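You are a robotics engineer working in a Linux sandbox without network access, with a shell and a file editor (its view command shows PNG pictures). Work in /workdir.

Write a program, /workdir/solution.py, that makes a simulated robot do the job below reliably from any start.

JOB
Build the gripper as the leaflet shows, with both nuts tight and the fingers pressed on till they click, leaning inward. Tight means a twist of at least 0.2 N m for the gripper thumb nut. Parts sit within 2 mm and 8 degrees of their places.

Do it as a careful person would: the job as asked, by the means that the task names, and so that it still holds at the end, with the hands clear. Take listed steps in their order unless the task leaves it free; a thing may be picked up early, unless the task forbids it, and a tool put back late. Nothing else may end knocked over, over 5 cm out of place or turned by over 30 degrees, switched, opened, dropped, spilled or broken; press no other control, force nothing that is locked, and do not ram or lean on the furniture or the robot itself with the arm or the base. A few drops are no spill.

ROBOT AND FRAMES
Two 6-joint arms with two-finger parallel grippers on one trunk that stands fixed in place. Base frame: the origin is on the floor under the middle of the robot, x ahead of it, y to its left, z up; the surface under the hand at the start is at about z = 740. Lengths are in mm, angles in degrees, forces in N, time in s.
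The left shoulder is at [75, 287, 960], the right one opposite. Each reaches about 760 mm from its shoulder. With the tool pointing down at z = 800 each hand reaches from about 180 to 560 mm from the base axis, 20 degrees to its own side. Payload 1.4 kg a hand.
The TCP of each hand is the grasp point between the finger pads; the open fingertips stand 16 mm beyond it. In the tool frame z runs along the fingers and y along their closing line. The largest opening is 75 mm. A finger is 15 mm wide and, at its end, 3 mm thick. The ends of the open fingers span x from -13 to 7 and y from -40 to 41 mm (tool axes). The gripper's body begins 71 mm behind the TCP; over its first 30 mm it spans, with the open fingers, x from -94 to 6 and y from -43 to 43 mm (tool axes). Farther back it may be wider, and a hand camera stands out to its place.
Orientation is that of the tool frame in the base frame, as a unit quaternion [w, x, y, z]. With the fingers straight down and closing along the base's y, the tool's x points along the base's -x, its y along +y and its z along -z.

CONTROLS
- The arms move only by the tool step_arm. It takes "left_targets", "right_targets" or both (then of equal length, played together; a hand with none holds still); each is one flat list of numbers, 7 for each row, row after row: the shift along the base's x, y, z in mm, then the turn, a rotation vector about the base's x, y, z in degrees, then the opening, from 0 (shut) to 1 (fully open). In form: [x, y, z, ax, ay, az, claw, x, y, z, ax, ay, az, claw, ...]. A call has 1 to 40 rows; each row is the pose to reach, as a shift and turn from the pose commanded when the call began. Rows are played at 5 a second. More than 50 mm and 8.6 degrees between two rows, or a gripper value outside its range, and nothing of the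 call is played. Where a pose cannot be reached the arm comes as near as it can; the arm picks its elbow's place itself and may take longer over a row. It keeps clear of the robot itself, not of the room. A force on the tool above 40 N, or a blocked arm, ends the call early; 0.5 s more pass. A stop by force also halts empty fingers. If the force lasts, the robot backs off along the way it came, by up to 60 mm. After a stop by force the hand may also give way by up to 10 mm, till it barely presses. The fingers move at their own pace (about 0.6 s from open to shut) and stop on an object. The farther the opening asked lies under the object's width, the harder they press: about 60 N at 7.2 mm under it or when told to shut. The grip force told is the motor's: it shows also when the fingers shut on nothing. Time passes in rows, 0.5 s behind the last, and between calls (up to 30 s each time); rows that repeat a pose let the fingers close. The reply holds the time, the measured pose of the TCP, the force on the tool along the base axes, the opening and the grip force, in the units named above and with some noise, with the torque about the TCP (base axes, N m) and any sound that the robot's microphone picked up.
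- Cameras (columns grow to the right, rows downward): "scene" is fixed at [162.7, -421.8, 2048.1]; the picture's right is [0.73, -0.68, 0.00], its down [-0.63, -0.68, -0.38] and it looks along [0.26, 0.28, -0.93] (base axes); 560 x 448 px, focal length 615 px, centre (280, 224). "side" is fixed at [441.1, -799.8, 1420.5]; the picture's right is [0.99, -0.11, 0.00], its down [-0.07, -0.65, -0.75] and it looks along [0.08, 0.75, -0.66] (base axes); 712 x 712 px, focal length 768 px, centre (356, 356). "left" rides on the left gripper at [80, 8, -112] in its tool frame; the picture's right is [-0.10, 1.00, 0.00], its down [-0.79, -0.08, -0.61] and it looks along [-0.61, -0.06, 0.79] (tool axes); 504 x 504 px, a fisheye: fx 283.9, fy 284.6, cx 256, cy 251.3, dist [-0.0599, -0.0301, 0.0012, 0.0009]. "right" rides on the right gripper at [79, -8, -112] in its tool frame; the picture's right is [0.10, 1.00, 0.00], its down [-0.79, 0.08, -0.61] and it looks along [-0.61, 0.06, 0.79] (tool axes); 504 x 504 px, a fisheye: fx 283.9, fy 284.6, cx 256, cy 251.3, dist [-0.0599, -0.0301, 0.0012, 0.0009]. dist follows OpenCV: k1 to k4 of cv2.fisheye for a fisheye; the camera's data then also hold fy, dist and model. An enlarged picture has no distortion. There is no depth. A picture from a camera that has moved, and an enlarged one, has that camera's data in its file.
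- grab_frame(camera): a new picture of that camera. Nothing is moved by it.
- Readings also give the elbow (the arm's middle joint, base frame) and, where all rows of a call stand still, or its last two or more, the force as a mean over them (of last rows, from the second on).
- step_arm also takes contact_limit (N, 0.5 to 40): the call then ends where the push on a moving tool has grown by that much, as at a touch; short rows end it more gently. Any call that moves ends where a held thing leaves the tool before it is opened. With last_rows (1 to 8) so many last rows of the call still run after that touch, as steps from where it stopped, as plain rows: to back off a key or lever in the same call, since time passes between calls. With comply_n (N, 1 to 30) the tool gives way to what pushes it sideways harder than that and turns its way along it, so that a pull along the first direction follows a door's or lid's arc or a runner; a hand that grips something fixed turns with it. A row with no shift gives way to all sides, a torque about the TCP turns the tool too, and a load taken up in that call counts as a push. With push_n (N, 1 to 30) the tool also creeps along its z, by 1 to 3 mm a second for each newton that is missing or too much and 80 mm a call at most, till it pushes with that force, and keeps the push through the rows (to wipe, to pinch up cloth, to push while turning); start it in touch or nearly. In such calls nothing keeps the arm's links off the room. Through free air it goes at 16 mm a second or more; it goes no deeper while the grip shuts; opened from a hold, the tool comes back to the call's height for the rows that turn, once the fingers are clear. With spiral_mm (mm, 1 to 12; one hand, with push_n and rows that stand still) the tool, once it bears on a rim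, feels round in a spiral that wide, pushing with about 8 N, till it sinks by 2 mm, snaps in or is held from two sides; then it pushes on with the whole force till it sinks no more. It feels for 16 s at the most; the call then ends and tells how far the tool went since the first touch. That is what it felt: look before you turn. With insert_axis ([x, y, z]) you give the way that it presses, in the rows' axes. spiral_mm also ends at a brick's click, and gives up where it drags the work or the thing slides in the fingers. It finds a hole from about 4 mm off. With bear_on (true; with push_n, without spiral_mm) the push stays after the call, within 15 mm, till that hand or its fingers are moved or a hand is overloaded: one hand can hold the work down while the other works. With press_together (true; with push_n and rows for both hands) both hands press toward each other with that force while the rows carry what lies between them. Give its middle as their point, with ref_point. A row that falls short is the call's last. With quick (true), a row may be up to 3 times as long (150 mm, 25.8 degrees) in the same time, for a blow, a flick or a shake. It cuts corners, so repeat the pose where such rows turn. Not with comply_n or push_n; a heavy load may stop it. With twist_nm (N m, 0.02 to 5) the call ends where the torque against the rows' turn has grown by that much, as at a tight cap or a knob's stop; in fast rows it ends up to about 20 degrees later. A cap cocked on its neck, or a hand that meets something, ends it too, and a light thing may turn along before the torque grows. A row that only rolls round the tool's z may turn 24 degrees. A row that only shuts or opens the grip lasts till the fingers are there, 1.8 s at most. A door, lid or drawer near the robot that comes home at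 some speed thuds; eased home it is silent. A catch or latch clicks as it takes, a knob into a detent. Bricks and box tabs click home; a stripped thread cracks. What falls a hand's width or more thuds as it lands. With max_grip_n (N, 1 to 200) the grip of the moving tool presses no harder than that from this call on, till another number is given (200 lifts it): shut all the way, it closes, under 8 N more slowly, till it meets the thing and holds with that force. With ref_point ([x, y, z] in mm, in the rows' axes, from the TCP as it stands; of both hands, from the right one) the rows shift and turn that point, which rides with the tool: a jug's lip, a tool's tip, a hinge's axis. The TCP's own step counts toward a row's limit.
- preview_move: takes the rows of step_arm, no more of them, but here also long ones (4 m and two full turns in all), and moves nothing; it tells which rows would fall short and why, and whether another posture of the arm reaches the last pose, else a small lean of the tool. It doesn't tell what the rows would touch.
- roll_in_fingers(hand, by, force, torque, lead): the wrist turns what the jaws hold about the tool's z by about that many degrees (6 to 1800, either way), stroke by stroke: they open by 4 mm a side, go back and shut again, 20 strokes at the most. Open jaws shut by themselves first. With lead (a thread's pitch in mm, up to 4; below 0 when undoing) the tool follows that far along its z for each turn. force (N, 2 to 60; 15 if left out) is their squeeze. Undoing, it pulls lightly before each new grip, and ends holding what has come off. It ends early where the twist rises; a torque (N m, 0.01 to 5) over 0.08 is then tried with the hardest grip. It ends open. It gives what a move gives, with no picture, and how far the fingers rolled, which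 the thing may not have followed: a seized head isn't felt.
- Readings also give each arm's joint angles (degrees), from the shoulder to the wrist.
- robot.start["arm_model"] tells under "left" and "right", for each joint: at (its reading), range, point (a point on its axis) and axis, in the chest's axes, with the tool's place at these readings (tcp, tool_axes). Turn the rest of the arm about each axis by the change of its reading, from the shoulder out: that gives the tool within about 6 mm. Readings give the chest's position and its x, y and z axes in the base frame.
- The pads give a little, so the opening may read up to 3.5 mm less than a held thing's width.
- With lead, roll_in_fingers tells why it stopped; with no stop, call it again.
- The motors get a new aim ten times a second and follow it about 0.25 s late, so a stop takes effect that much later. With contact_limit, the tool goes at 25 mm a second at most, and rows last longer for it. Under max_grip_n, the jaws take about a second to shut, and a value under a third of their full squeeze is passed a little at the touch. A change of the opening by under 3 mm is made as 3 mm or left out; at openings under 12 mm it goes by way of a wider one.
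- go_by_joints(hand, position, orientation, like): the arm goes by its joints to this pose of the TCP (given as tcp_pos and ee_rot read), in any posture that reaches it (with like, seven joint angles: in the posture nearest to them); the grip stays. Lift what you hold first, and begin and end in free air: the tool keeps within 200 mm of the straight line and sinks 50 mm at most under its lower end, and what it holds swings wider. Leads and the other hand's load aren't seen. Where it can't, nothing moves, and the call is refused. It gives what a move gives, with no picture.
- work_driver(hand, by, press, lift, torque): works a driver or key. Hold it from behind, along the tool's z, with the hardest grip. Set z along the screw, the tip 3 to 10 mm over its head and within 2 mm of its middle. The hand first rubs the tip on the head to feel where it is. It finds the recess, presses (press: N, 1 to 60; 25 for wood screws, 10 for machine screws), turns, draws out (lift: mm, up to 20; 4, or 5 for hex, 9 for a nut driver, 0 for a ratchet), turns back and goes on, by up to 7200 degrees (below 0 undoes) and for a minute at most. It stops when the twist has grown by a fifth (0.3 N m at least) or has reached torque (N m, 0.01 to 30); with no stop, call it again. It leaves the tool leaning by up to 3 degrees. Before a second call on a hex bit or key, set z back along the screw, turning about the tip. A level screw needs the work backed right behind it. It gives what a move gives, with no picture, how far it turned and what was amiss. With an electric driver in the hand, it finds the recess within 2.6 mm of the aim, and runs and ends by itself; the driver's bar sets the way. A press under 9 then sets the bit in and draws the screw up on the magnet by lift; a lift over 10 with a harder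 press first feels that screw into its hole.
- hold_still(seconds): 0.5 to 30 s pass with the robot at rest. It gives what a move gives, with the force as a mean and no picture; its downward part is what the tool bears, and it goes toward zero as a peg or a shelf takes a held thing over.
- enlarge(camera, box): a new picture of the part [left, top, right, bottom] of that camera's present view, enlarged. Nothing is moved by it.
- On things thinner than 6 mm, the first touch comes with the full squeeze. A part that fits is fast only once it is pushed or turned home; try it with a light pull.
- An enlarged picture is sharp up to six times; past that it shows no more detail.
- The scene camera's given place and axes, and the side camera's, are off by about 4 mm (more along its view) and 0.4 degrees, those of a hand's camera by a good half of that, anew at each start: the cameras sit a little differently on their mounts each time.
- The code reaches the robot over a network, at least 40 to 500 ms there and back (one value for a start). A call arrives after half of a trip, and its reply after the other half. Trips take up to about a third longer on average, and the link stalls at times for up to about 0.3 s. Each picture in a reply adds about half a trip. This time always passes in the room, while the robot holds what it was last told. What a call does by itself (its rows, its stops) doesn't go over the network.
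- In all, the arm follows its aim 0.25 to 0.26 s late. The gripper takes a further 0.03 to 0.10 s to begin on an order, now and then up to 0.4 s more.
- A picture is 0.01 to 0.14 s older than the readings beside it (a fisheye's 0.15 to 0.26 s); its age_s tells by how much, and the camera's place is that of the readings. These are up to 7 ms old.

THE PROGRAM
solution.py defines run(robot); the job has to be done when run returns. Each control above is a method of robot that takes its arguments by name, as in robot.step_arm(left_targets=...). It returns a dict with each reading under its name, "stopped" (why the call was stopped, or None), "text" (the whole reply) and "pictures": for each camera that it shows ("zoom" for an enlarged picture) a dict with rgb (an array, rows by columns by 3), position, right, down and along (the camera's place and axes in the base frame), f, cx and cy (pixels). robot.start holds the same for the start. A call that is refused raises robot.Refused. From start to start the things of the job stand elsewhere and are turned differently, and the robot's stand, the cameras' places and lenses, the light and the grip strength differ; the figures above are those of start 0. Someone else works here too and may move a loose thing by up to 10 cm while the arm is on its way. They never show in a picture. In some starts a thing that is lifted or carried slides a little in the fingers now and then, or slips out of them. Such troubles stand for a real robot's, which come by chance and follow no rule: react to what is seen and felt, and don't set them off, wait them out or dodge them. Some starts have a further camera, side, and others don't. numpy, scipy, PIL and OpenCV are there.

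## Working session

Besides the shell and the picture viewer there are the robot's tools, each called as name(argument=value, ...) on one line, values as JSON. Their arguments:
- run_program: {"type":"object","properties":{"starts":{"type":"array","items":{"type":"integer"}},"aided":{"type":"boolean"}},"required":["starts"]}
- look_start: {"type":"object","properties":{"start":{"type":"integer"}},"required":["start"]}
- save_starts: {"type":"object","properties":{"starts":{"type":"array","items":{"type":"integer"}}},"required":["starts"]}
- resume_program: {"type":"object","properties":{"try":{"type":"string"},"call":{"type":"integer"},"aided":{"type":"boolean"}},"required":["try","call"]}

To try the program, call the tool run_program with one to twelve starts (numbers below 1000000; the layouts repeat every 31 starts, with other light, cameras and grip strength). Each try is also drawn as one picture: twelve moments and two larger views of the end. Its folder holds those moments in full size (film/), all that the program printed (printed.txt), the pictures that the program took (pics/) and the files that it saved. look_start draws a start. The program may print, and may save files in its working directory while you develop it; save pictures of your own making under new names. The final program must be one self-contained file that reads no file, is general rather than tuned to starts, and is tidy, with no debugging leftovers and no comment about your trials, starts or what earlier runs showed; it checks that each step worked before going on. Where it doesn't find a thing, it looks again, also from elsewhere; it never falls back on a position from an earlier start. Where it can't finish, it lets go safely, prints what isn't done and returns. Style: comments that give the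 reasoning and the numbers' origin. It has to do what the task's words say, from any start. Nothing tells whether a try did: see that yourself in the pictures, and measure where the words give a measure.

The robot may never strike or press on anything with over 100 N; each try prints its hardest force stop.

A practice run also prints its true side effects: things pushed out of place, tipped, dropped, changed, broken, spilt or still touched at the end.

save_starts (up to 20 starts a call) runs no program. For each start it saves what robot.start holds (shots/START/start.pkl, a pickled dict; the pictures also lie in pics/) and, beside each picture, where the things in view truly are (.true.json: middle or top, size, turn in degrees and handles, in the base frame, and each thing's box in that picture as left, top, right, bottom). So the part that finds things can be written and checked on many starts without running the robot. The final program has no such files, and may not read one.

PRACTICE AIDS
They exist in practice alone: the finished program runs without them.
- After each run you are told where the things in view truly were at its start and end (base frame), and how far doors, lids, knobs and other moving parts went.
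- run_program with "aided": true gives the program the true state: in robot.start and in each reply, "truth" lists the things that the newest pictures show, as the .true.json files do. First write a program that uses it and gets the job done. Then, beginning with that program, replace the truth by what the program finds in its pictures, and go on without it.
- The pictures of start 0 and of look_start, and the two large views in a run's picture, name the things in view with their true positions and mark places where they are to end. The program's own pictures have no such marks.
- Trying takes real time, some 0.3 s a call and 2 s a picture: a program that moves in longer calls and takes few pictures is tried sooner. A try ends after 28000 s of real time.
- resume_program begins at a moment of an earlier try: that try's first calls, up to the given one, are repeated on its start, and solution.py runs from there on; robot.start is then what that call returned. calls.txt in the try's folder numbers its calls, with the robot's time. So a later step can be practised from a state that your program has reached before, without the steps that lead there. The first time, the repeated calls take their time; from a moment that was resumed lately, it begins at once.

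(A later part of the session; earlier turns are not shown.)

```bash
cd /workdir && ls && wc -l src/* && cat src/m_job.py
```

```text
__pycache__
an1.py
an10.py
an11.py
an12.py
an13.py
an14.py
an15.py
an16.py
an17.py
an18.py
an19.py
an2.py
an20.py
an21.py
an22.py
an23.py
an24.py
an25.py
an26.py
an27.py
an28.py
an29.py
an3.py
an4.py
an5.py
an6.py
an7.py
an8.py
an9.py
build.py
cal11.pkl
cal38.pkl
cols.pkl
dev.py
devarm.py
dimfit.py
dims1.py
dims2.py
dims3.py
dims4.py
dims5.py
dims6.py
e1.py
ed.py
fl.py
jl.py
jp.py
kin0.py
lg.sh
log.txt
lv.sh
lz.sh
mont.py
o1.txt
o2.txt
ov.sh
picmap.py
pics
plot.py
rect_leaf.py
runs
shots
sol_built.py
sol_dev_full.py
solution.py
src
src_bak1
src_bak2
src_bak3
src_bak4
start0
t1.py
t10.py
t11.py
t12.py
t13.py
t2.py
t3.py
t4.py
t5.py
t6.py
t7.py
t8.py
t9.py
tipviews.pkl
tl.sh
truth.py
v2.py
vz.py
vz2.py
      0 src/__pycache__
    104 src/a_geom.py
    193 src/b_shape.py
    234 src/c_view.py
    100 src/d_parts.py
     79 src/e_kin.py
     86 src/f_belief.py
    378 src/g_arm.py
    100 src/h_grasp.py
     10 src/header.txt
    163 src/i_scene.py
    226 src/j_plan.py
    307 src/k_skill.py
    289 src/l_find.py
    470 src/m_job.py
   2739 totalwc: src/__pycache__: Is a directory
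```

```bash
cd /workdir && cat src/k_skill.py src/i_scene.py
```

```text
from j_plan import *
# ---------------------------------------------------------------------------------------------
# Skills: look, pick up, put down, fit in
# ---------------------------------------------------------------------------------------------
LEAST_QUALITY = 0.42      # a part that is there gets 0.46 or more, bare ground under 0.3
HARDEST_GRIP = 200
SLIDING = ("slider", "finger", "tip")
PINION_RADIUS = 12.0      # of its pitch circle
# Where an opening may be, in mm from where it is seen: along the camera's view, and across it.
TRIALS = np.array(list(product(np.linspace(-3, 3, 31), repeat=2)))


def in_axes(place, matrix):
    """A 6 x 6 matrix that is given in the axes of that pose, in the room's axes."""
    axes = carried(pose(turn=place[:3, :3]))
    return axes @ matrix @ axes.T


def corners_of(thing, grow=0.0):
    shape = thing.shape
    return apply(thing.pose, shape.middle + (shape.half + grow) * list(product((-1, 1), repeat=3)))


def doubt_between(scene, arm, thing):
    """One sigma in mm of where the thing is, as the hand's camera sees it."""
    rates = scene.relation(arm.camera, thing)[1][:3]
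    return float(np.sqrt(np.linalg.eigvalsh(rates @ scene.belief.cov @ rates.T)[-1]))


def park(scene, arm):
    """Out to its own side, clear of the other arm's work and of the scene camera's view."""
    if norm(gap(arm.pose, arm.parked)[:3]) > 40:
        travel(scene, arm, arm.parked)


def spot(scene, arm, thing, stray=None, least=0.3):
    """Measures a thing that lies loose."""
    margin = min(3 * doubt_between(scene, arm, thing), 40) + (6 if stray is None else 16)
    picture = arm.zoom(corners_of(thing, margin))
    if not scene.measure(arm.camera, [picture], thing, scene.children(thing), stray, least):
        thing.distrust()
        raise NotSeen(f"the {thing.name} isn't where it was")


def check_grip(scene, arm, thing, picture=None):
    """Measures how the thing lies in the jaws. It can only have slid along the pads."""
    slide = thing.in_own_axes(in_axes(arm.pose, doubts(3, 0.05, 3, 0.3, 6, 0.3)), arm.pose[:3, 3])
    picture = picture or arm.zoom(corners_of(thing, 8))
    if not scene.measure(arm.camera, [picture], thing, stray=slide):
        raise NotSeen(f"the {thing.name} isn't seen in the jaws")


def grip(scene, transfer):
    arm, thing = transfer.arm, transfer.thing
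    park(scene, arm.other)

    def tool():
        return thing.pose @ transfer.alike @ transfer.grasp

    opening = best_opening(tool(), transfer.width, scene.obstacles(thing))[0]
    out = way_out(tool())
    beside = corners_of(thing)[:, 2].max() - lowest(tool(), opening)[0]
    travel(scene, arm, within_reach(arm, shifted(tool(), out * (beside + 22))), opening)
    spot(scene, arm, thing, thing.sliding(6, 8), LEAST_QUALITY)
    # A pitch of the tool lowers one jaw, the more so the wider they are apart.
    margin, give = (opening - transfer.width) / 2, min(3, 70 / transfer.width)
    for height in (beside + 5, 6)[:1 + (beside > 12)]:
        arm.approach(tool(), height, margin / 4, out, give)
        spot(scene, arm, thing)
    arm.approach(tool(), 3, 0.7, out, give)
    if arm.lower(tool(), 11, way=out, give=give):
        is_short = arm.miss(tool(), out)[0] > 1.5
        arm.ease()
        if is_short:
            thing.distrust()
            raise Trouble(f"the jaws didn't get down beside the {thing.name}")
    arm.settle()
    arm.shut(thing.kind.force)
    # The pads square the thing up and centre it; of a lean they may take out any share.
    held = thing.pose @ transfer.alike
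    tool_now = arm.pose
    pinch, axis = apply(held, transfer.pinch), held[:3, :3] @ transfer.axis
    axis = axis * np.sign(axis @ tool_now[:3, 1])
    squaring = np.degrees(np.cross(axis, tool_now[:3, 1])) @ tool_now[:3, :3]
    lean = abs(squaring[0])
    if not -4.5 < arm.width - transfer.width < 2 + 0.4 * lean:
        thing.distrust()
        raise Trouble(f"the jaws shut to {arm.width:.1f} mm on the {thing.name}")
    held = turned(held, tool_now[:3, :3] @ (squaring * [0.5, 0, 1]), pinch)
    held = shifted(held, tool_now[:3, 1] * ((tool_now[:3, 3] - pinch) @ tool_now[:3, 1]))
    to_thing = carried(pose(pinch - held[:3, 3], tool_now[:3, :3]))
    thing.hand_over(arm, held, to_thing @ np.diag([1, 0, 1, 0.3, 1, 0]) @ np.linalg.inv(to_thing),
                    to_thing @ doubts(0.25, 0.15, 0.25, 0.4 + lean / 2, 1.0, 0.4) @ to_thing.T)
    arm.held_width, arm.load, arm.point = arm.width, thing.kind.mass, thing.local[:3, 3]


def lift(scene, arm, thing):
    """Straight up till it is free, also of the body's studs."""
    for _ in range(4):
        rise(arm, 30)
        check_grip(scene, arm, thing)
        if thing is scene.body or clearance([(thing.shape, thing.pose)], [(scene.body.shape, scene.body.pose)]) > 4:
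            break


def rise(arm, by):
    start = arm.pose
    out = way_out(start)
    # A rising tool is drawn some 3 mm toward the shoulder, so the first steps are steered.
    for height in (4, 10, 18):
        if height < by:
            tool = shifted(start, out * height)
            arm.nudge(tool, arm.miss(tool, out)[0], out, give=1)
    arm.glide(within_reach(arm, shifted(start, out * by)))


def let_go(arm, opening, height):
    arm.open(opening)
    rise(arm, height)


def release(scene, arm, thing, parent, place, kept, doubt):
    """Lets go of the thing, which comes to rest at that place, and rises clear of it."""
    opening = best_opening(arm.pose, arm.held_width + 1, scene.obstacles(thing))[0]
    beside = corners_of(thing)[:, 2].max() - lowest(arm.pose, opening)[0]
    thing.hand_over(parent, place, kept, doubt)
    let_go(arm, opening, beside + 20)


def resting(thing, place, floor):
    """The pose in which a thing that is let go at this place comes to lie."""
    kind = thing.kind
    ups = np.vstack([(rest @ kind.alike)[:, 2, :3] for rest in kind.rests])
    up = place[:3, :3] @ ups[(ups @ place[2, :3]).argmax()]
    corners = apply(place, thing.shape.corners)
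    foot = corners[corners[:, 2] < corners[:, 2].min() + 0.5].mean(0)
    place = turned(place, unit(np.cross(up, Z)) * angle_between(up, Z), foot)
    return shifted(place, Z * (floor - apply(place, thing.shape.corners)[:, 2].min()))


def set_down(scene, arm, thing, place):
    """On the mat."""
    def tool():
        held = place @ inv(thing.local)
        under = min(apply(place, thing.shape.corners)[:, 2].min(), lowest(held, arm.width + 8)[0] - 1)
        return shifted(held, Z * (MAT_Z - under))

    travel(scene, arm, shifted(tool(), Z * 25), pace=0.8)
    check_grip(scene, arm, thing)
    arm.approach(tool(), 6, 1.5)
    if not arm.lower(shifted(tool(), 1.5 * Z), 9, play=1):
        arm.lower(shifted(tool(), -6 * Z), 4.5, play=1)
    arm.ease()
    lies = resting(thing, thing.pose, MAT_Z)
    release(scene, arm, thing, None, lies, np.diag([1, 1, 0, 0, 0, 1]), doubts(1, 1, 0.05, 0.05, 0.05, 2))
    spot(scene, arm, thing, thing.sliding(5, 10), LEAST_QUALITY)


def put_aside(scene, arm, thing):
    """On a free spot of the mat, by feel alone: it may not lie in the jaws as it is thought to."""
    lift_by = top_of_body(scene) + 15 - corners_of(thing)[:, 2].min()
    if thing is not scene.body and norm((thing.pose - scene.body.pose)[:2, 3]) < 170 and lift_by > 0:
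        rise(arm, lift_by)
    here = arm.pose
    under = here[2, 3] - min(apply(thing.pose, thing.shape.corners)[:, 2].min(), lowest(here, arm.width + 8)[0])
    tools = np.array([level(*spot, MAT_Z + under, yaw) @ pose(turn=here[:3, :3])
                      for spot in free_spots(scene, thing) for yaw in range(-180, 180, 20)])
    costs = (arm.strain(tools) + 100 * grazes(scene, thing, tools)
             + [norm(gap(here, tool) * [1, 1, 0, 2, 2, 2]) / 100 for tool in tools])
    tool = tools[costs.argmin()]
    travel(scene, arm, shifted(tool, Z * 35), pace=0.8)
    arm.lower(shifted(tool, -5 * Z), 8, 3, 1.5)
    arm.ease()


def top_of_body(scene):
    return max(corners_of(t)[:, 2].max() for t in (scene.body, *scene.children(scene.body)))


def survey_body(scene, arm):
    """Measures all that is built so far, and then each part that can still move."""
    body = scene.body
    parts = scene.children(body)
    picture = arm.zoom(np.vstack([corners_of(t, 10) for t in (body, *parts)]))
    if not scene.measure(arm.camera, [picture], body, parts, body.sliding(5, 5), loose=0.05):
        body.lose()
        raise NotSeen("the body isn't where it was")
    is_open = all(part.name != "cover" for part in parts)
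    for part in parts:
        if part.name in SLIDING or part.name == "pinion" and is_open:
            # A slider that lies bare in its guide gets a quality of 0.57 or more.
            fit = scene.measure(arm.camera, [picture], part, stray=running(scene, part, 2),
                                least=0.5 if is_open else 0.3, loose=0.05)
            if not fit and is_open and part.name == "slider" and fit.count > 150:
                part.lose()
                raise NotSeen("a slider has left its guide")


def running(scene, part, mm):
    """The doubt of a built-in part when the sliders may have run along their guide by so much."""
    way = np.r_[scene.body.pose[:3, 0] @ part.pose[:3, :3] * (part.name in SLIDING), 0, 0,
                np.degrees(1 / PINION_RADIUS) * (part.name == "pinion")]
    return mm ** 2 * np.outer(way, way)


def sight(scene, arm, thing, seat, mouth):
    """Measures the held thing and its mate in one picture. mouth is where they meet."""
    body, mate = scene.body, seat.mate
    points = np.vstack([corners_of(thing, 4), mouth + 26 * np.array(list(product((-1, 1), repeat=3)))])
    picture = arm.zoom(points)
    check_grip(scene, arm, thing, picture)
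    scene.measure(arm.camera, [picture], body, scene.children(body), loose=0.1 * (mate is not body))
    if mate is not body:
        mate.blur(running(scene, mate, 0.3))
        scene.measure(arm.camera, [picture], mate)
    if thing.name == "slider":
        pinion = seat.built("pinion")
        scene.measure(arm.camera, [picture], pinion, stray=running(scene, pinion, 0.7))


def line_up(scene, arm, thing, seat):
    """Brings the held thing just over its mate."""
    def tool(height):
        return shifted(seat.pose @ inv(thing.local), Z * height)

    # From beside the seat the held thing hides little, and two lines of sight give the height.
    entry, aside = seat.entry, unit(tool(0)[:3, 1] * [1, 1, 0])
    aside = min((aside, -aside), key=lambda way: arm.strain(shifted(tool(entry + 30), 55 * way)))
    over = max(top_of_body(scene) - seat.pose[2, 3], entry) + 24
    travel(scene, arm, within_reach(arm, shifted(tool(over), 55 * aside)), pace=0.8)
    survey_body(scene, arm)
    check_grip(scene, arm, thing)
    arm.glide(tool(over))
    for height, within in ((16, 1.5), (7, 0.8)):
        arm.approach(tool(entry - 2), height, within)
        sight(scene, arm, thing, seat, seat.pose[:3, 3] + Z * entry)
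    arm.approach(tool(entry - 2), 4.5, 0.5)


def height_after_touch(scene, arm, thing, seat):
    """Looks how far the held thing is over its seat. A touch may have shifted it and the body."""
    thing.blur(thing.in_own_axes(in_axes(arm.pose, doubts(0.4, 0.05, 0.8, 0.3, 1.5, 0.3)), arm.pose[:3, 3]))
    scene.body.blur(scene.body.sliding(0.3, 0.3))
    sight(scene, arm, thing, seat, thing.pose[:3, 3])
    note("touched", thing.name, gap(seat.pose, thing.pose))
    return seat.miss(thing)[2]


def slip_in(scene, arm, thing, seat, free):
    """Lowers the lined-up thing with a light push till it is deep enough; the push stays. A part
    that bears on another can't be steered, so where it catches it is lifted a little and tried where
    the opening is then likeliest."""
    view = thing.pose[:3, 3] - arm.camera.pose[:3, 3]
    axes = unit(np.array([view * [1, 1, 0], np.cross(Z, view)]))
    height, expected, odds = seat.entry, np.zeros(2), np.ones(len(TRIALS))
    for number in range(8):
        trial = TRIALS[np.argmax(odds * np.exp(-0.5 * np.sum(((TRIALS - expected) / [1.1, 0.7]) ** 2, 1)))]
        place = turned(seat.pose, Z * 0.5 * (number > 2) * (-1) ** number, seat.pose[:3, 3])
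        tool = shifted(place @ inv(thing.local), trial @ axes + Z * height)
        if number:
            arm.relax(free)
            arm.back_off(tool, 2.5)
            arm.approach(tool, 2, 0.4, give=1.5)
        if not arm.lower(shifted(tool, -min(3.5, height) * Z), 6.5, give=1.5):
            # From here on the mate guides it.
            inside = shifted(arm.pose, -Z * seat.miss(thing)[2])
            if not arm.lower(shifted(inside, 2 * Z), 10, 3.5, 0.5, give=0):
                arm.lower(shifted(inside, -4 * Z), 5, play=0.5, give=0)
        height = height_after_touch(scene, arm, thing, seat)
        # A loose fit that jams in the jaws near its end drops home once it is let go.
        may_drop = number > 0 and not seat.push and seat.guides(thing) and height < min(10, seat.entry - 6)
        if height < seat.enough or may_drop:
            return True
        odds *= 1 - 0.8 * np.exp(-np.sum((TRIALS - axes @ seat.miss(thing)) ** 2, 1) / 0.6)
        # If it seems to bear on its mate too low, it is nearer to the camera than it seems.
        if -3 < height - seat.entry < 2:
            expected[0] = 0.7 * (height - seat.entry + 0.4) * (view @ axes[0]) / view[2]
    return False


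def fit_in(scene, arm, thing, seat):
    """Tells the lead of the joints' aim at which the hand bears on nothing."""
    for _ in range(3):
        if not seat.guides(thing):
            line_up(scene, arm, thing, seat)
        free = arm.lead
        if slip_in(scene, arm, thing, seat, free):
            return free
        arm.relax(free)
        rise(arm, seat.entry + 20 - seat.miss(thing)[2])
    raise Trouble(f"the {thing.name} doesn't go in")


def press_home(arm, most, has_clicked):
    """Pushes harder and harder, keeping the tool upright, till it clicks or most N are reached."""
    start = arm.pose
    arm.shut(HARDEST_GRIP)
    for _ in range(25):
        was_home = has_clicked()
        arm.nudge(start, 4)
        note("press", arm.force[2], gap(start, arm.pose), arm.width)
        if was_home or arm.force[2] > most:
            break


def note(*words):
    pass
from h_grasp import *
# ---------------------------------------------------------------------------------------------
# The things on the table, and how they are measured with a camera
# ---------------------------------------------------------------------------------------------
KIT = {"body": 1, "servo": 1, "spacer": 2, "frame": 1, "pinion": 1, "slider": 2, "cover": 1, "nut": 2,
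       "finger": 2, "tip": 2}
TRAY_FLOOR = 4.0
RIM = Shape([box(-120, 120, -125, 125, 0, 12)], [box(-116, 116, -121, 121, -1, 13)], pitch=4)
# In the right tray the cover lies on two rails, 8 mm over the floor.
RAILS_Y, RAILS_HIGH = 72.0, 8.0
RAILS = Shape([box(x - 3, x + 3, RAILS_Y - 27, RAILS_Y + 27, 4, 4 + RAILS_HIGH) for x in (-50, 50)], pitch=4)
# Room kept free round the leaflet, which leans back 30 degrees behind the trays, and the robot's stand.
KEEP_OUT = [(Shape([Solid([[x, y, z] for x, z in ((688, 740), (900, 740), (900, 1105))
                           for y in (-600, 600)])], pitch=60), np.eye(4)),
            (Shape([box(-100, STAND_X, -600, 600, 700, STAND_Z)], pitch=60), np.eye(4))]
WALL = Shape([box(0, 900, 0, 50, 0, 600)], pitch=60)


class NotSeen(Trouble):
    pass


class Thing(Frame):
    """A part or a tray. Its parent is None (it lies loose), an arm, or the body it is built into."""

    def __init__(self, belief, name):
        super().__init__(belief, None, np.eye(4), np.eye(6))
        self.name, self.shape, self.kind = name, SHAPES[name], KINDS.get(name)
        self.is_lost = True
        # Blur and shading shift its outline by some 0.2 mm, alike in picture after picture. So it
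        # looks nearer or farther than it is by a share, which is an unknown too.
        self.swell_doubt = doubts(0.2 / self.shape.half.mean())
        self.swell = belief.add(self.swell_doubt)

    def hand_over(self, *arguments):
        super().hand_over(*arguments)
        self.belief.fade(self.swell, 0.6, (1 - 0.6 ** 2) * self.swell_doubt)

    def sliding(self, mm, degrees):
        """The doubt of a thing that lies flat: it may be shifted and turned, but not tipped."""
        is_spinning = self.kind and self.kind.is_round and self.name != "pinion"
        axes = carried(pose(turn=self.pose[:3, :3].T))
        doubt = axes @ doubts(mm, mm, 0.05, 0.05, 0.05, degrees) @ axes.T
        return doubt * np.outer(*[[1, 1, 1, 1, 1, 0.001 if is_spinning else 1]] * 2) + 1e-6 * np.eye(6)

    def lay(self, place, mm, degrees):
        self.put(None, place, np.eye(6))
        self.put(None, place, self.sliding(mm, degrees))
        self.is_lost = False

    def lose(self):
        self.put(None, self.pose, np.eye(6))
        self.is_lost = True

    def distrust(self):
        """A loose thing is to be looked for anew; one that is built in can't have gone far."""
        if self.parent is None:
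            self.lose()


class Scene:
    def __init__(self, robot):
        self.robot, self.belief = robot, Belief()
        self.arms = [Arm(robot, hand, self.belief) for hand in ("left", "right")]
        self.arms[0].other, self.arms[1].other = self.arms[::-1]
        self.onlookers = [Onlooker(robot, name, self.belief)
                          for name in ("scene", "side") if name in robot.start["pictures"]]
        self.trays, self.fixtures = [Thing(self.belief, "tray") for _ in range(2)], list(KEEP_OUT)
        self.kit = [Thing(self.belief, name) for name, count in KIT.items() for _ in range(count)]
        self.body, self.seats = self.kit[0], {}

    @property
    def things(self):
        """The parts whose places are known."""
        return [thing for thing in self.kit if not thing.is_lost]

    @property
    def lost(self):
        return [thing for thing in self.kit if thing.is_lost]

    def children(self, parent):
        return [thing for thing in self.things if thing.parent is parent]

    def shapes_of(self, thing, place):
        """A thing and what is built into it as a list of (shape, pose), were it at that place."""
        return [(thing.shape, place)] + [(t.shape, place @ t.local) for t in self.children(thing)]

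    def floor(self, point, name=None):
        """The height of what a loose thing lies on there."""
        if name == "cover" and norm(apply(inv(self.trays[1].pose), point)[:2] - [0, RAILS_Y]) < 30:
            return MAT_Z + TRAY_FLOOR + RAILS_HIGH
        for tray in self.trays:
            if np.all(np.abs(apply(inv(tray.pose), point)[:2]) < tray.shape.half[:2]):
                return MAT_Z + TRAY_FLOOR
        return MAT_Z

    def obstacles(self, *but):
        things = [thing for thing in self.kit if not thing.is_lost or thing is self.body]
        return ([(thing.shape, thing.pose) for thing in things if thing not in but]
                + [(RIM, tray.pose) for tray in self.trays] + [(RAILS, self.trays[1].pose)] + self.fixtures)

    def relation(self, camera, thing):
        """The pose in which the thing's middle seems to lie in the camera's frame, and its rates."""
        at = thing.pose @ pose(thing.shape.middle)
        where, rates = inv(camera.pose) @ at, thing.rates(at) - camera.rates(at)
        rates[:3, thing.swell] = (where[:3, 3] @ where[:3, :3])[:, None]
        return shifted(where, where[:3, 3] * self.belief.mean[thing.swell]), rates

    def measure(self, camera, pictures, thing, company=(), stray=None, least=0.3, loose=0.0):
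        """Fits a thing, with others that keep their places to it within loose mm, and learns from
        that. stray is the doubt of a jump that it may have made. The fit is false if it is poor."""
        where, rates = self.relation(camera, thing)
        to_middle = inv(thing.pose @ pose(thing.shape.middle))
        parts = [(t.shape, to_middle @ t.pose) for t in (thing, *company)]
        screens = [(t.shape, t.pose) for t in self.things if t is not thing and t not in company]
        arm = camera.parent
        if arm:
            # Squeezed pads give, so the jaws then stand wider apart than they read.
            screens += hand_shapes(arm.pose, arm.width + 3 * bool(arm.held_width))[:-1]
        screens = [(shape, where @ to_middle @ place) for shape, place in screens]
        # The shapes are true to about 0.12 mm, which a small thing turns into much doubt about its
        # distance and its angles.
        error = 0.12 + loose
        size = max(norm(apply(place, shape.middle)) + shape.radius for shape, place in parts)
        view = unit(inv(where)[:3, 3])
        noise = block_diag(error ** 2 * (np.eye(3) + np.outer(view, view) * (norm(where[:3, 3]) / size / 2) ** 2),
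                           np.degrees(error / size) ** 2 * np.eye(3))
        doubt = rates @ self.belief.cov @ rates.T + noise
        fit = locate(pictures, where, parts, screens, doubt, np.zeros(3))
        jumped = False
        if stray is not None:
            wider = doubt + rates[:, thing.span] @ stray @ rates[:, thing.span].T
            other = locate(pictures, where, parts, screens, wider, np.zeros(3))
            jumped = other.quality > fit.quality + 0.03 + 3 / max(other.count, 1)
            fit = other if jumped else fit
        fit.is_accepted = fit.quality >= least and fit.count >= 12
        if fit:
            if jumped:
                thing.blur(stray)
            self.belief.learn(lambda: self.relation(camera, thing), noise, fit)
        return fit

    def calibrate_mount(self, arm):
        """Finds how the hand's camera sits, from the ends of the open jaws in its pictures."""
        ends = Frame(self.belief, arm, pose(JAW_POINT), 1e-9 * np.eye(6))
        ends.shape, ends.swell = Shape([box(-1, 1, -1, 1, -1, 1)]), self.belief.add(doubts(0.001))
        jaws = [(shape, pose(Y * side * arm.width / 2 - JAW_POINT)) for side, shape in JAW_OUTLINES.items()]
        pictures = [arm.zoom(apply(arm.pose, [[0, side * arm.width / 2, z] for z in (0, 20)])) for side in (-1, 1)]
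        where, rates = self.relation(arm.camera, ends)
        noise = doubts(0.1, 0.1, 0.15, 0.3, 0.3, 0.3)
        doubt = rates @ self.belief.cov @ rates.T + noise
        # One jaw alone tells little of the distance, so the search begins at several.
        fits = [locate(pictures, shifted(where, mm * unit(where[:3, 3])), jaws, [], doubt, np.zeros(3))
                for mm in (-8, -4, 0, 4, 8)]
        fit = max(fits, key=lambda fit: fit.quality)
        note("MOUNT", arm.hand, [round(f.quality, 2) for f in fits], gap(np.eye(4), inv(where) @ fit.where))
        arm.is_calibrated = fit.quality > 0.62
        if arm.is_calibrated:
            self.belief.learn(lambda: self.relation(arm.camera, ends), noise, fit)


def note(*words):
    pass
```

```bash
cd /workdir && cat src/m_job.py
```

```text
from l_find import *
# ---------------------------------------------------------------------------------------------
# The job
# ---------------------------------------------------------------------------------------------
BENCH = (320.0, 0.0)      # here both hands reach all of the gripper with their tools upright
SLIDER_X = 26.0           # where the leaflet shows the sliders' posts
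THREAD, PITCH = 7.4, 1.25      # a nut rests this far over the cover till its thread takes
FREE_TURN = 360 * THREAD / PITCH - 30
# The leaflet's steps in their order: the part, how many, what it goes on, its place in the frame of
# that, how far over this place the two first meet, and the most N that it is pressed on with.
STEPS = [("servo", 1, "body", (-10, 0, 16), 24, 0),
         ("spacer", 2, "body", (STUD_X, 0, 40), 48.3, 0),
         ("frame", 1, "body", (0, 0, 52), 36.3, 0),
         ("pinion", 1, "servo", (10, 0, 42), 10.5, 0),
         ("slider", 2, "frame", (0, 0, 6), 10.5, 0),
         ("cover", 1, "body", (0, 0, 68.6), 20.2, 0),
         ("nut", 2, "body", (STUD_X, 0, 74.6 + THREAD), 13.7 - THREAD, 0),
         ("finger", 2, "slider", (0, 0, 18), 12.8, 32),
         ("tip", 2, "finger", (-8, 0, 36), 21, 22)]


class Seat:
    """The place of one part. side tells the body's two ends apart; part is what has been put there."""

    def __init__(self, scene, side, name, mate, offset, entry, push):
        self.scene, self.side, self.name, self.mate_name = scene, side, name, mate
        self.offset, self.entry, self.push = np.array(offset, float), entry, push
        # From this height a part drops home by itself, or is guided well enough to be pressed on.
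        self.enough = entry - 4 if push else min(4.5, entry - 3)
        self.alike, self.part, self.arm, self.has_clicked, self.turned = np.eye(4), None, None, False, 0.0

    def built(self, name, side=1):
        return (self.scene.seats.get((name, side)) or self.scene.seats[name, 1]).part

    @property
    def mate(self):
        return self.scene.body if self.mate_name == "body" else self.built(self.mate_name, self.side)

    @property
    def plain(self):
        body, mate = self.scene.body.pose, self.mate.pose
        if self.mate_name == "body":
            return body @ pose(self.offset * [self.side, 1, 1])
        if self.name == "pinion":
            # Square to the frame, its teeth take the sliders just where they belong.
            return pose(apply(mate, self.offset), self.built("frame").pose[:3, :3])
        if self.name == "slider":
            guide = mate @ level(*self.offset, 180 * (mate[:3, 0] @ body[:3, 0] * self.side < 0))
            gear = inv(guide) @ self.built("pinion").pose
            # The first one's teeth go between the pinion's; the second has to mirror the first.
            twin = self.built("slider", -self.side)
            out = (gear[0, 3] - (inv(guide) @ twin.pose)[0, 3] if twin
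                   else SLIDER_X - PINION_RADIUS * np.radians(wrap(yaw_of(gear), 22.5)))
            return guide @ level(gear[0, 3] + out, 0, 0)
        return mate @ pose(self.offset)

    @property
    def pose(self):
        return self.plain @ self.alike

    @property
    def alikes(self):
        return [alike for alike in KINDS[self.name].alike if alike[2, 2] > 0]

    def miss(self, thing):
        return thing.pose[:3, 3] - self.plain[:3, 3]

    def guides(self, thing):
        """Whether the thing is far enough in to go nowhere else."""
        return norm(self.miss(thing)[:2]) < 2 and self.miss(thing)[2] < self.entry - 3.5


def orient(scene, arm):
    """At first the hand may be 30 mm from where it is read. A wide view of all things ties it to them."""
    tray = scene.trays[arm.side < 0]
    park(scene, arm.other)
    for x, z in ((400, 960), (470, 890)):
        turn = rot(Z * 20 * arm.side * (z < 900)) @ rot(Y * 170)
        travel(scene, arm, within_reach(arm, pose((x, 0.8 * tray.pose[1, 3], z), turn)), MOST_OPENING)
        if not arm.is_calibrated:
            scene.calibrate_mount(arm)
        if not scene.measure(arm.camera, [arm.shoot()], tray, scene.things, loose=1.0, least=0.2):
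            raise NotSeen("the trays aren't seen from the hand")
    if not arm.is_calibrated:
        raise NotSeen(f"the {arm.hand} jaws aren't seen")


def get_ready(scene):
    first = scene.onlookers[0]
    places = guess_trays(first, first.shoot())
    middle = np.mean([place[1, 3] for place in places])
    # A wall stands 600 mm to the left of the trays' middle, and a forearm needs 150 mm.
    scene.fixtures = KEEP_OUT + [(WALL, level(0, middle + 585, MAT_Z))]
    for arm in scene.arms:
        arm.set_park(np.clip(arm.side * middle + 450 - abs(arm.chain.shoulder[1]), 40, 175))
    survey(scene)
    for arm in scene.arms:
        if not arm.is_calibrated:
            scene.calibrate_mount(arm)
        orient(scene, arm)


def bring(scene, name, goals, rise):
    """Gets a loose part into a hand that can take it to one of the goals. Tells the last transfer."""
    things = [thing for thing in scene.children(None) if thing.name == name]
    if not things:
        raise NotSeen(f"no {name} is seen")
    # One that has come to lie on the body has to go first.
    things = [thing for thing in things if corners_of(thing)[:, 2].min() > MAT_Z + 20] or things
    for _ in range(5):
        transfers = [plan(scene, thing, goals, rise) for thing in things]
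        transfer = min(filter(None, transfers), key=lambda transfer: transfer.cost, default=None)
        if transfer is None:
            for thing in things:
                thing.lose()
            raise Trouble(f"neither hand can take the {name}")
        thing, things = transfer.thing, [transfer.thing]
        note("PLAN", thing.name, transfer.arm.hand, "cost", transfer.cost, "width", transfer.width, "goal", transfer.goal, "tilt", tilt_of(thing.pose @ transfer.alike @ transfer.grasp), tilt_of(transfer.place @ transfer.grasp))
        grip(scene, transfer)
        lift(scene, transfer.arm, thing)
        if transfer.goal is not None:
            return transfer
        set_down(scene, transfer.arm, thing, transfer.place)
    raise Trouble(f"the {name} doesn't come to lie as planned")


def fetch_body(scene):
    """Sets it on the bench, if it isn't there and can still be gripped from above."""
    body = scene.body
    is_there = norm(body.pose[:2, 3] - BENCH) < 45 and abs(wrap(yaw_of(body.pose) - 90, 180)) < 50
    goals = [level(*BENCH, MAT_Z, yaw) for yaw in (90, -90)]
    if body.is_lost or not is_there and (not scene.children(body) or plan(scene, body, goals, 10)):
        transfer = bring(scene, "body", goals, 10)
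        set_down(scene, transfer.arm, body, transfer.place)


def take(scene, seat):
    transfer = bring(scene, seat.name, [seat.plain @ alike for alike in seat.alikes], seat.entry)
    seat.arm, seat.alike, seat.has_clicked = transfer.arm, seat.alikes[transfer.goal], False
    mark(scene, "held " + seat.name)
    return transfer.thing


def take_again(scene, seat):
    """Grips the part where it has stuck."""
    thing = seat.part
    transfer = plan(scene, thing, [seat.plain @ alike for alike in seat.alikes], 0)
    if transfer is None:
        raise Trouble(f"neither hand can take the {seat.name}")
    grip(scene, transfer)
    seat.part, seat.arm = None, transfer.arm
    check_grip(scene, seat.arm, thing)
    seat.alike = min(seat.alikes, key=lambda alike: norm(gap(seat.plain @ alike, thing.pose)[3:]))
    return thing


def put_in(scene, seat, thing):
    arm = seat.arm
    arm.heard.clear()

    def has_clicked():
        seat.has_clicked |= any("snap" in line or "click" in line for line in arm.heard)
        return seat.has_clicked

    free = fit_in(scene, arm, thing, seat)
    if seat.push:
        press_home(arm, seat.push, has_clicked)
        has_clicked()
    arm.relax(free)
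    seat.part = thing
    release(scene, arm, thing, scene.body, seat.pose, np.zeros((6, 6)), doubts(0.3, 0.3, 0.2, 0.3, 0.3, 0.5))


def look_at_seat(scene, seat, unlike=None):
    """Measures the part in its seat; with unlike, from another side than that tool pose does."""
    arm, thing = seat.arm, seat.part
    if unlike is not None or norm((arm.pose - seat.pose)[:2, 3]) > 50:
        park(scene, arm.other)
        tool = viewpoint(arm, seat.pose[:3, 3], top_of_body(scene) + JAW_END + 22, unlike)
        travel(scene, arm, arm.pose if tool is None else tool, MOST_OPENING)
    survey_body(scene, arm)
    stray = doubts(0.3, 0.3, max(4, seat.entry / 3), 1.5, 1.5, 1.5) + running(scene, thing, 2 * (seat.name in SLIDING))
    picture = arm.zoom(corners_of(thing, 22))
    return scene.measure(arm.camera, [picture], thing, stray=stray, least=LEAST_QUALITY)


def is_seated(scene, seat):
    """The job allows 2 mm. One view can't tell a rise from a shift, so a doubtful one gets a second."""
    thing, is_seen = seat.part, False
    for unlike, most in ((None, 1.0), (seat.arm.pose, 1.5)):
        is_seen |= bool(look_at_seat(scene, seat, unlike))
        miss = seat.miss(thing)
        note("BUILT", thing.name, is_seen, gap(seat.pose, thing.pose), seat.has_clicked)
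        # A slider may run with the pinion, but the second must not be a tooth (4.7 mm) off the first.
        may_run = seat.name == "slider" and seat.built("slider", -seat.side) is None
        if is_seen and miss[2] < most and norm(miss[:2]) < (4 if may_run else 2.3):
            return True
    if not is_seen:
        seat.part = None
        thing.lose()
        raise NotSeen(f"the {seat.name} isn't seen in its place")
    return False


def build_in(scene, seat):
    if seat.part is None:
        put_in(scene, seat, take(scene, seat))
    for tries_left in (2, 1, 0):
        # A finger that looks home but wasn't heard to click gets one more push.
        if is_seated(scene, seat) and (seat.name != "finger" or seat.has_clicked or tries_left < 2):
            return
        if tries_left:
            thing = take_again(scene, seat)
            if not seat.guides(thing):
                lift(scene, seat.arm, thing)
            put_in(scene, seat, thing)
    raise Trouble(f"the {seat.name} doesn't sit right")


# ----- the nuts

def nut_grip(seat, yaw, height):
    """The upright tool with its jaws' ends that far over a nut's seat."""
    return level(*seat.plain[:3, 3], yaw) @ pose((PAD_X, 0, height + JAW_END), rot(Y * 180))


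def stroke_range(seat):
    """The yaws at the two ends of the longest clockwise stroke that the arm can make there."""
    yaws = np.arange(0, -720, -5.0)
    fine = seat.arm.strain(np.array([nut_grip(seat, yaw, 8) for yaw in yaws])) < 2
    runs = np.split(np.arange(len(yaws)), np.flatnonzero(np.diff(fine)) + 1)
    longest = max(runs, key=lambda run: len(run) * fine[run[0]])
    if not fine[longest[0]] or len(longest) < 12:
        raise Trouble("the hand can't turn the nut there")
    return yaws[longest[0]], max(yaws[longest[-1]], yaws[longest[0]] - 240)


def turn_nut(seat, by, pace=1.0, **options):
    """Clockwise about the stud. Tells if the twist stopped it."""
    arm = seat.arm
    start, count = arm.pose, int(np.ceil(by / (0.9 * ROW_DEGREES * pace)))
    try:
        arm.follow([shifted(turned(start, -Z * angle, seat.plain[:3, 3]), -Z * PITCH * angle / 360)
                    for angle in np.linspace(0, by, count + 1)[1:]], pace=pace, **options)
    except Stopped:
        return True
    finally:
        seat.turned += wrap(yaw_of(start) - yaw_of(arm.pose) - 130) + 130
    return False


def start_nut(scene, seat):
    """Sets a nut on its stud and gives it the first turn while the push lasts."""
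    nut = take(scene, seat)
    first, last = stroke_range(seat)
    seat.alike = min(seat.alikes, key=lambda alike: norm(gap(seat.plain @ alike @ inv(nut.local),
                                                             nut_grip(seat, first - 8, 0))[3:]))
    free = fit_in(scene, seat.arm, nut, seat)
    seat.turned = 0.0
    turn_nut(seat, first - last - 16)
    seat.arm.relax(free)
    seat.part = nut
    nut.hand_over(scene.body, shifted(seat.plain, -0.5 * Z), np.zeros((6, 6)), doubts(0.1, 0.1, 1, 0.3, 0.3, 0.01))


def regrip_nut(scene, seat, first):
    """Opens, swings back to the yaw first, and shuts on the nut again."""
    arm, nut, body = seat.arm, seat.part, scene.body
    over = seat.miss(nut)[2] + 16
    if norm((arm.pose - nut.pose)[:2, 3]) > 15:
        park(scene, arm.other)
        travel(scene, arm, nut_grip(seat, first, over + 15), 40)
        survey_body(scene, arm)
    else:
        arm.open(40)
        arm.glide(shifted(arm.pose, Z * 12))
        back = (first + 30 - (yaw_of(arm.pose) - 180)) % 360 - 30
        yaws = np.linspace(first - back, first, int(abs(back) / (1.8 * ROW_DEGREES)) + 2)[1:]
        arm.follow([nut_grip(seat, yaw, over) for yaw in yaws], pace=2)
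    nut.blur(doubts(0.01, 0.01, 0.5, 0.01, 0.01, 0.01))
    body.blur(body.sliding(1, 1))
    picture = arm.zoom(corners_of(nut, 25))
    rest = [thing for thing in scene.children(body) if thing is not nut]
    if not scene.measure(arm.camera, [picture], body, rest, body.sliding(3, 3), loose=0.1):
        raise NotSeen("the body isn't seen under the nut")
    if not scene.measure(arm.camera, [picture], nut, stray=doubts(0.01, 0.01, 2, 0.01, 0.01, 0.01)):
        seat.part = None
        nut.lose()
        raise NotSeen("the nut isn't seen on its stud")
    arm.approach(nut_grip(seat, first, seat.miss(nut)[2] + 5), 0, 1.5)
    arm.shut(HARDEST_GRIP)
    note("NUT", seat.miss(nut), "body", body.pose[:2, 3], yaw_of(body.pose), arm.width)
    if not 20 < arm.width < 28:
        raise Trouble("the jaws missed the nut")


def tighten(seat):
    """Turns in short steps. The wrist's friction reads as 0.1 N m, so the 0.2 N m that are asked
    for are safely passed at 0.36; from about 0.5 on the whole gripper turns on the mat."""
    twists = []
    while len(twists) < 16 and not (len(twists) > 2 and np.mean(twists[-3:]) > 0.43):
        turn_nut(seat, 3)
        twists.append(seat.arm.twist)
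        note("more", seat.turned, seat.arm.twist, seat.arm.force)
    return np.convolve(twists, np.ones(3) / 3, "valid").max() > 0.36


def screw_on(scene, seat):
    if seat.part is None:
        start_nut(scene, seat)
    arm, is_snug = seat.arm, False
    first, last = stroke_range(seat)
    for _ in range(int(12 * 360 / (first - last))):      # twice the six turns that it takes
        mark(scene, "stroke")
        regrip_nut(scene, seat, first)
        if is_snug:
            free = arm.lead
            is_tight = tighten(seat)
            arm.relax(free)
            if is_tight:
                break
            is_snug = False
        else:
            # A stop comes 0.25 s late, so the end of the thread is neared slowly.
            fast = np.clip(FREE_TURN - seat.turned, 0, first - last)
            is_snug = any(turn_nut(seat, by, pace, twist_nm=0.25)
                          for by, pace in ((fast, 2), (first - last - fast, 0.45)) if by > 5)
            # A stop before the last turn comes from the arm's own friction.
            is_snug &= seat.turned > 5 * 360 or seat.miss(seat.part)[2] < 2.5 - THREAD
            is_snug |= seat.turned > 7 * 360
            note("stroke", is_snug, seat.turned, arm.twist, arm.force)
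    else:
        raise Trouble("the nut doesn't get tight")
    let_go(arm, 40, 35)
    look_at_seat(scene, seat)
    note("NUT END", seat.miss(seat.part), seat.turned, "body", scene.body.pose[:2, 3], yaw_of(scene.body.pose))
    if seat.turned < 5 * 360 and seat.miss(seat.part)[2] > 1.5 - THREAD:
        raise Trouble("the nut is tight before it is down")


# ----- the last look

def centre_fingers(scene, seat):
    """Pressing on may have run the sliders along their guide. The jaws serve as a gauge: they shut
    on the two tips from outside, or open between them, to the width that these should have."""
    arm, body = seat.arm, scene.body
    tips = [seat.built("tip", side) for side in (1, -1)]
    tip_x = SLIDER_X + seat.offset[0]

    def tool(flip, height):
        return body.pose @ level(0, 0, tips[0].local[2, 3] + 26 + height, flip) @ pose(
            (PAD_X, 0, JAW_END), rot(Y * 180))

    flip = min((90, -90), key=lambda flip: arm.strain(tool(flip, 25)))
    for tries_left in (2, 1, 0):
        park(scene, arm.other)
        travel(scene, arm, tool(flip, 25), MOST_OPENING)
        survey_body(scene, arm)
        picture = arm.zoom(np.vstack([corners_of(tip, 15) for tip in tips]))
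        for tip in tips:
            tip.blur(running(scene, tip, 1))
            scene.measure(arm.camera, [picture], tip)
        off = np.mean([abs(tip.local[0, 3]) for tip in tips]) - tip_x
        note("CENTRE", off, [tip.local[:3, 3] for tip in tips])
        if abs(off) < (0.8 if tries_left else 1.5):
            return
        if tries_left:
            # A tip is 13.6 mm thick, and a jaw 3.4 mm where it meets one.
            gauge = 2 * tip_x + 13.6 if off > 0 else 2 * tip_x - 13.6 - 2 * 3.4
            clear = gauge + 2 * off + 6 * np.sign(off)
            arm.open(clear)
            arm.approach(tool(flip, -7), 11, 0.6)
            arm.approach(tool(flip, -7), 0, 0.4)
            arm.open(gauge)
            let_go(arm, gauge + 6 * np.sign(off), 30)
            for part in scene.children(body):
                if part.name in SLIDING:
                    part.nominal = shifted(part.nominal, -X * off * np.sign(part.local[0, 3]))
    raise Trouble("the sliders don't sit at their places")


# ----- when something goes wrong

def clear_hand(scene, arm):
    """Puts down what the hand still holds, opens it and takes it up."""
    for thing in scene.children(arm):
        for _ in range(3):
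            try:
                arm.play([arm.aim], rest=3)
                put_aside(scene, arm, thing)
                break
            except Slipped:
                break
            except Trouble as trouble:
                print(f"  ({trouble})")
        arm.open(arm.held_width + 12 if arm.held_width else arm.opening)
        seats = [seat for seat in scene.seats.values() if seat.name == thing.name and seat.arm is arm
                 and seat.part is None and norm(seat.miss(thing)[:2]) < 3]
        if seats:
            # Right over its seat, it may well have dropped into it.
            seats[0].part = thing
            thing.hand_over(scene.body, seats[0].pose, np.zeros((6, 6)), doubts(0.3, 0.3, 0.2, 0.3, 0.3, 0.5))
        else:
            thing.lose()
    if norm(gap(arm.pose, arm.parked)[:3]) > 40:
        let_go(arm, max(arm.opening, arm.width + 12), max(885 - lowest(arm.pose, arm.width)[0], 10))
        if scene.lost and not scene.trays[0].is_lost:
            arm.open(MOST_OPENING)
            search_from_hand(scene, arm)


def insist(scene, step, *arguments):
    """Does a step. After trouble it clears the hands, looks at all things anew and begins again."""
    troubles = (Trouble, scene.robot.Refused)
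    for tries_left in range(5, -1, -1):
        try:
            return step(scene, *arguments)
        except troubles as trouble:
            print(trouble)
            note("TROUBLE", trouble)
            mark(scene, "trouble")
        for remedy in (*(partial(clear_hand, arm=arm) for arm in scene.arms), survey):
            try:
                remedy(scene)
            except troubles as trouble:
                print(f"  ({trouble})")
                note("TROUBLE2", trouble)
    raise Trouble("it failed six times")


def mount(scene, seat):
    search_with_hands(scene)
    fetch_body(scene)
    for other in scene.seats.values():
        if other.part and other.part.parent is not scene.body:
            other.part = None
    for other in takewhile(lambda other: other is not seat, scene.seats.values()):
        if other.part is None:
            build_in(scene, other)
    (screw_on if seat.name == "nut" else build_in)(scene, seat)


def park_both(scene):
    for arm in scene.arms:
        park(scene, arm)


def agenda(scene):
    for name, count, *how in STEPS:
        for side in (1, -1)[:count]:
            scene.seats.setdefault((name, side), Seat(scene, side, name, *how))
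    return ([("finding the parts", get_ready)]
            + [(f"{name} {1 + (side < 0)}", mount, seat) for (name, side), seat in scene.seats.items()]
            + [("centring the sliders", centre_fingers, scene.seats["tip", -1]), ("parking the hands", park_both)])


def work(scene, first=0):
    steps = agenda(scene)
    for number, (label, *step) in list(enumerate(steps))[first:]:
        mark(scene, "step %d %s" % (number, label))
        try:
            insist(scene, *step)
        except Trouble:
            print("Not done:", ", ".join(label for label, *_ in steps[number:-1]))
            return
    print("The gripper is built.")


def mark(scene, label):
    pass
```

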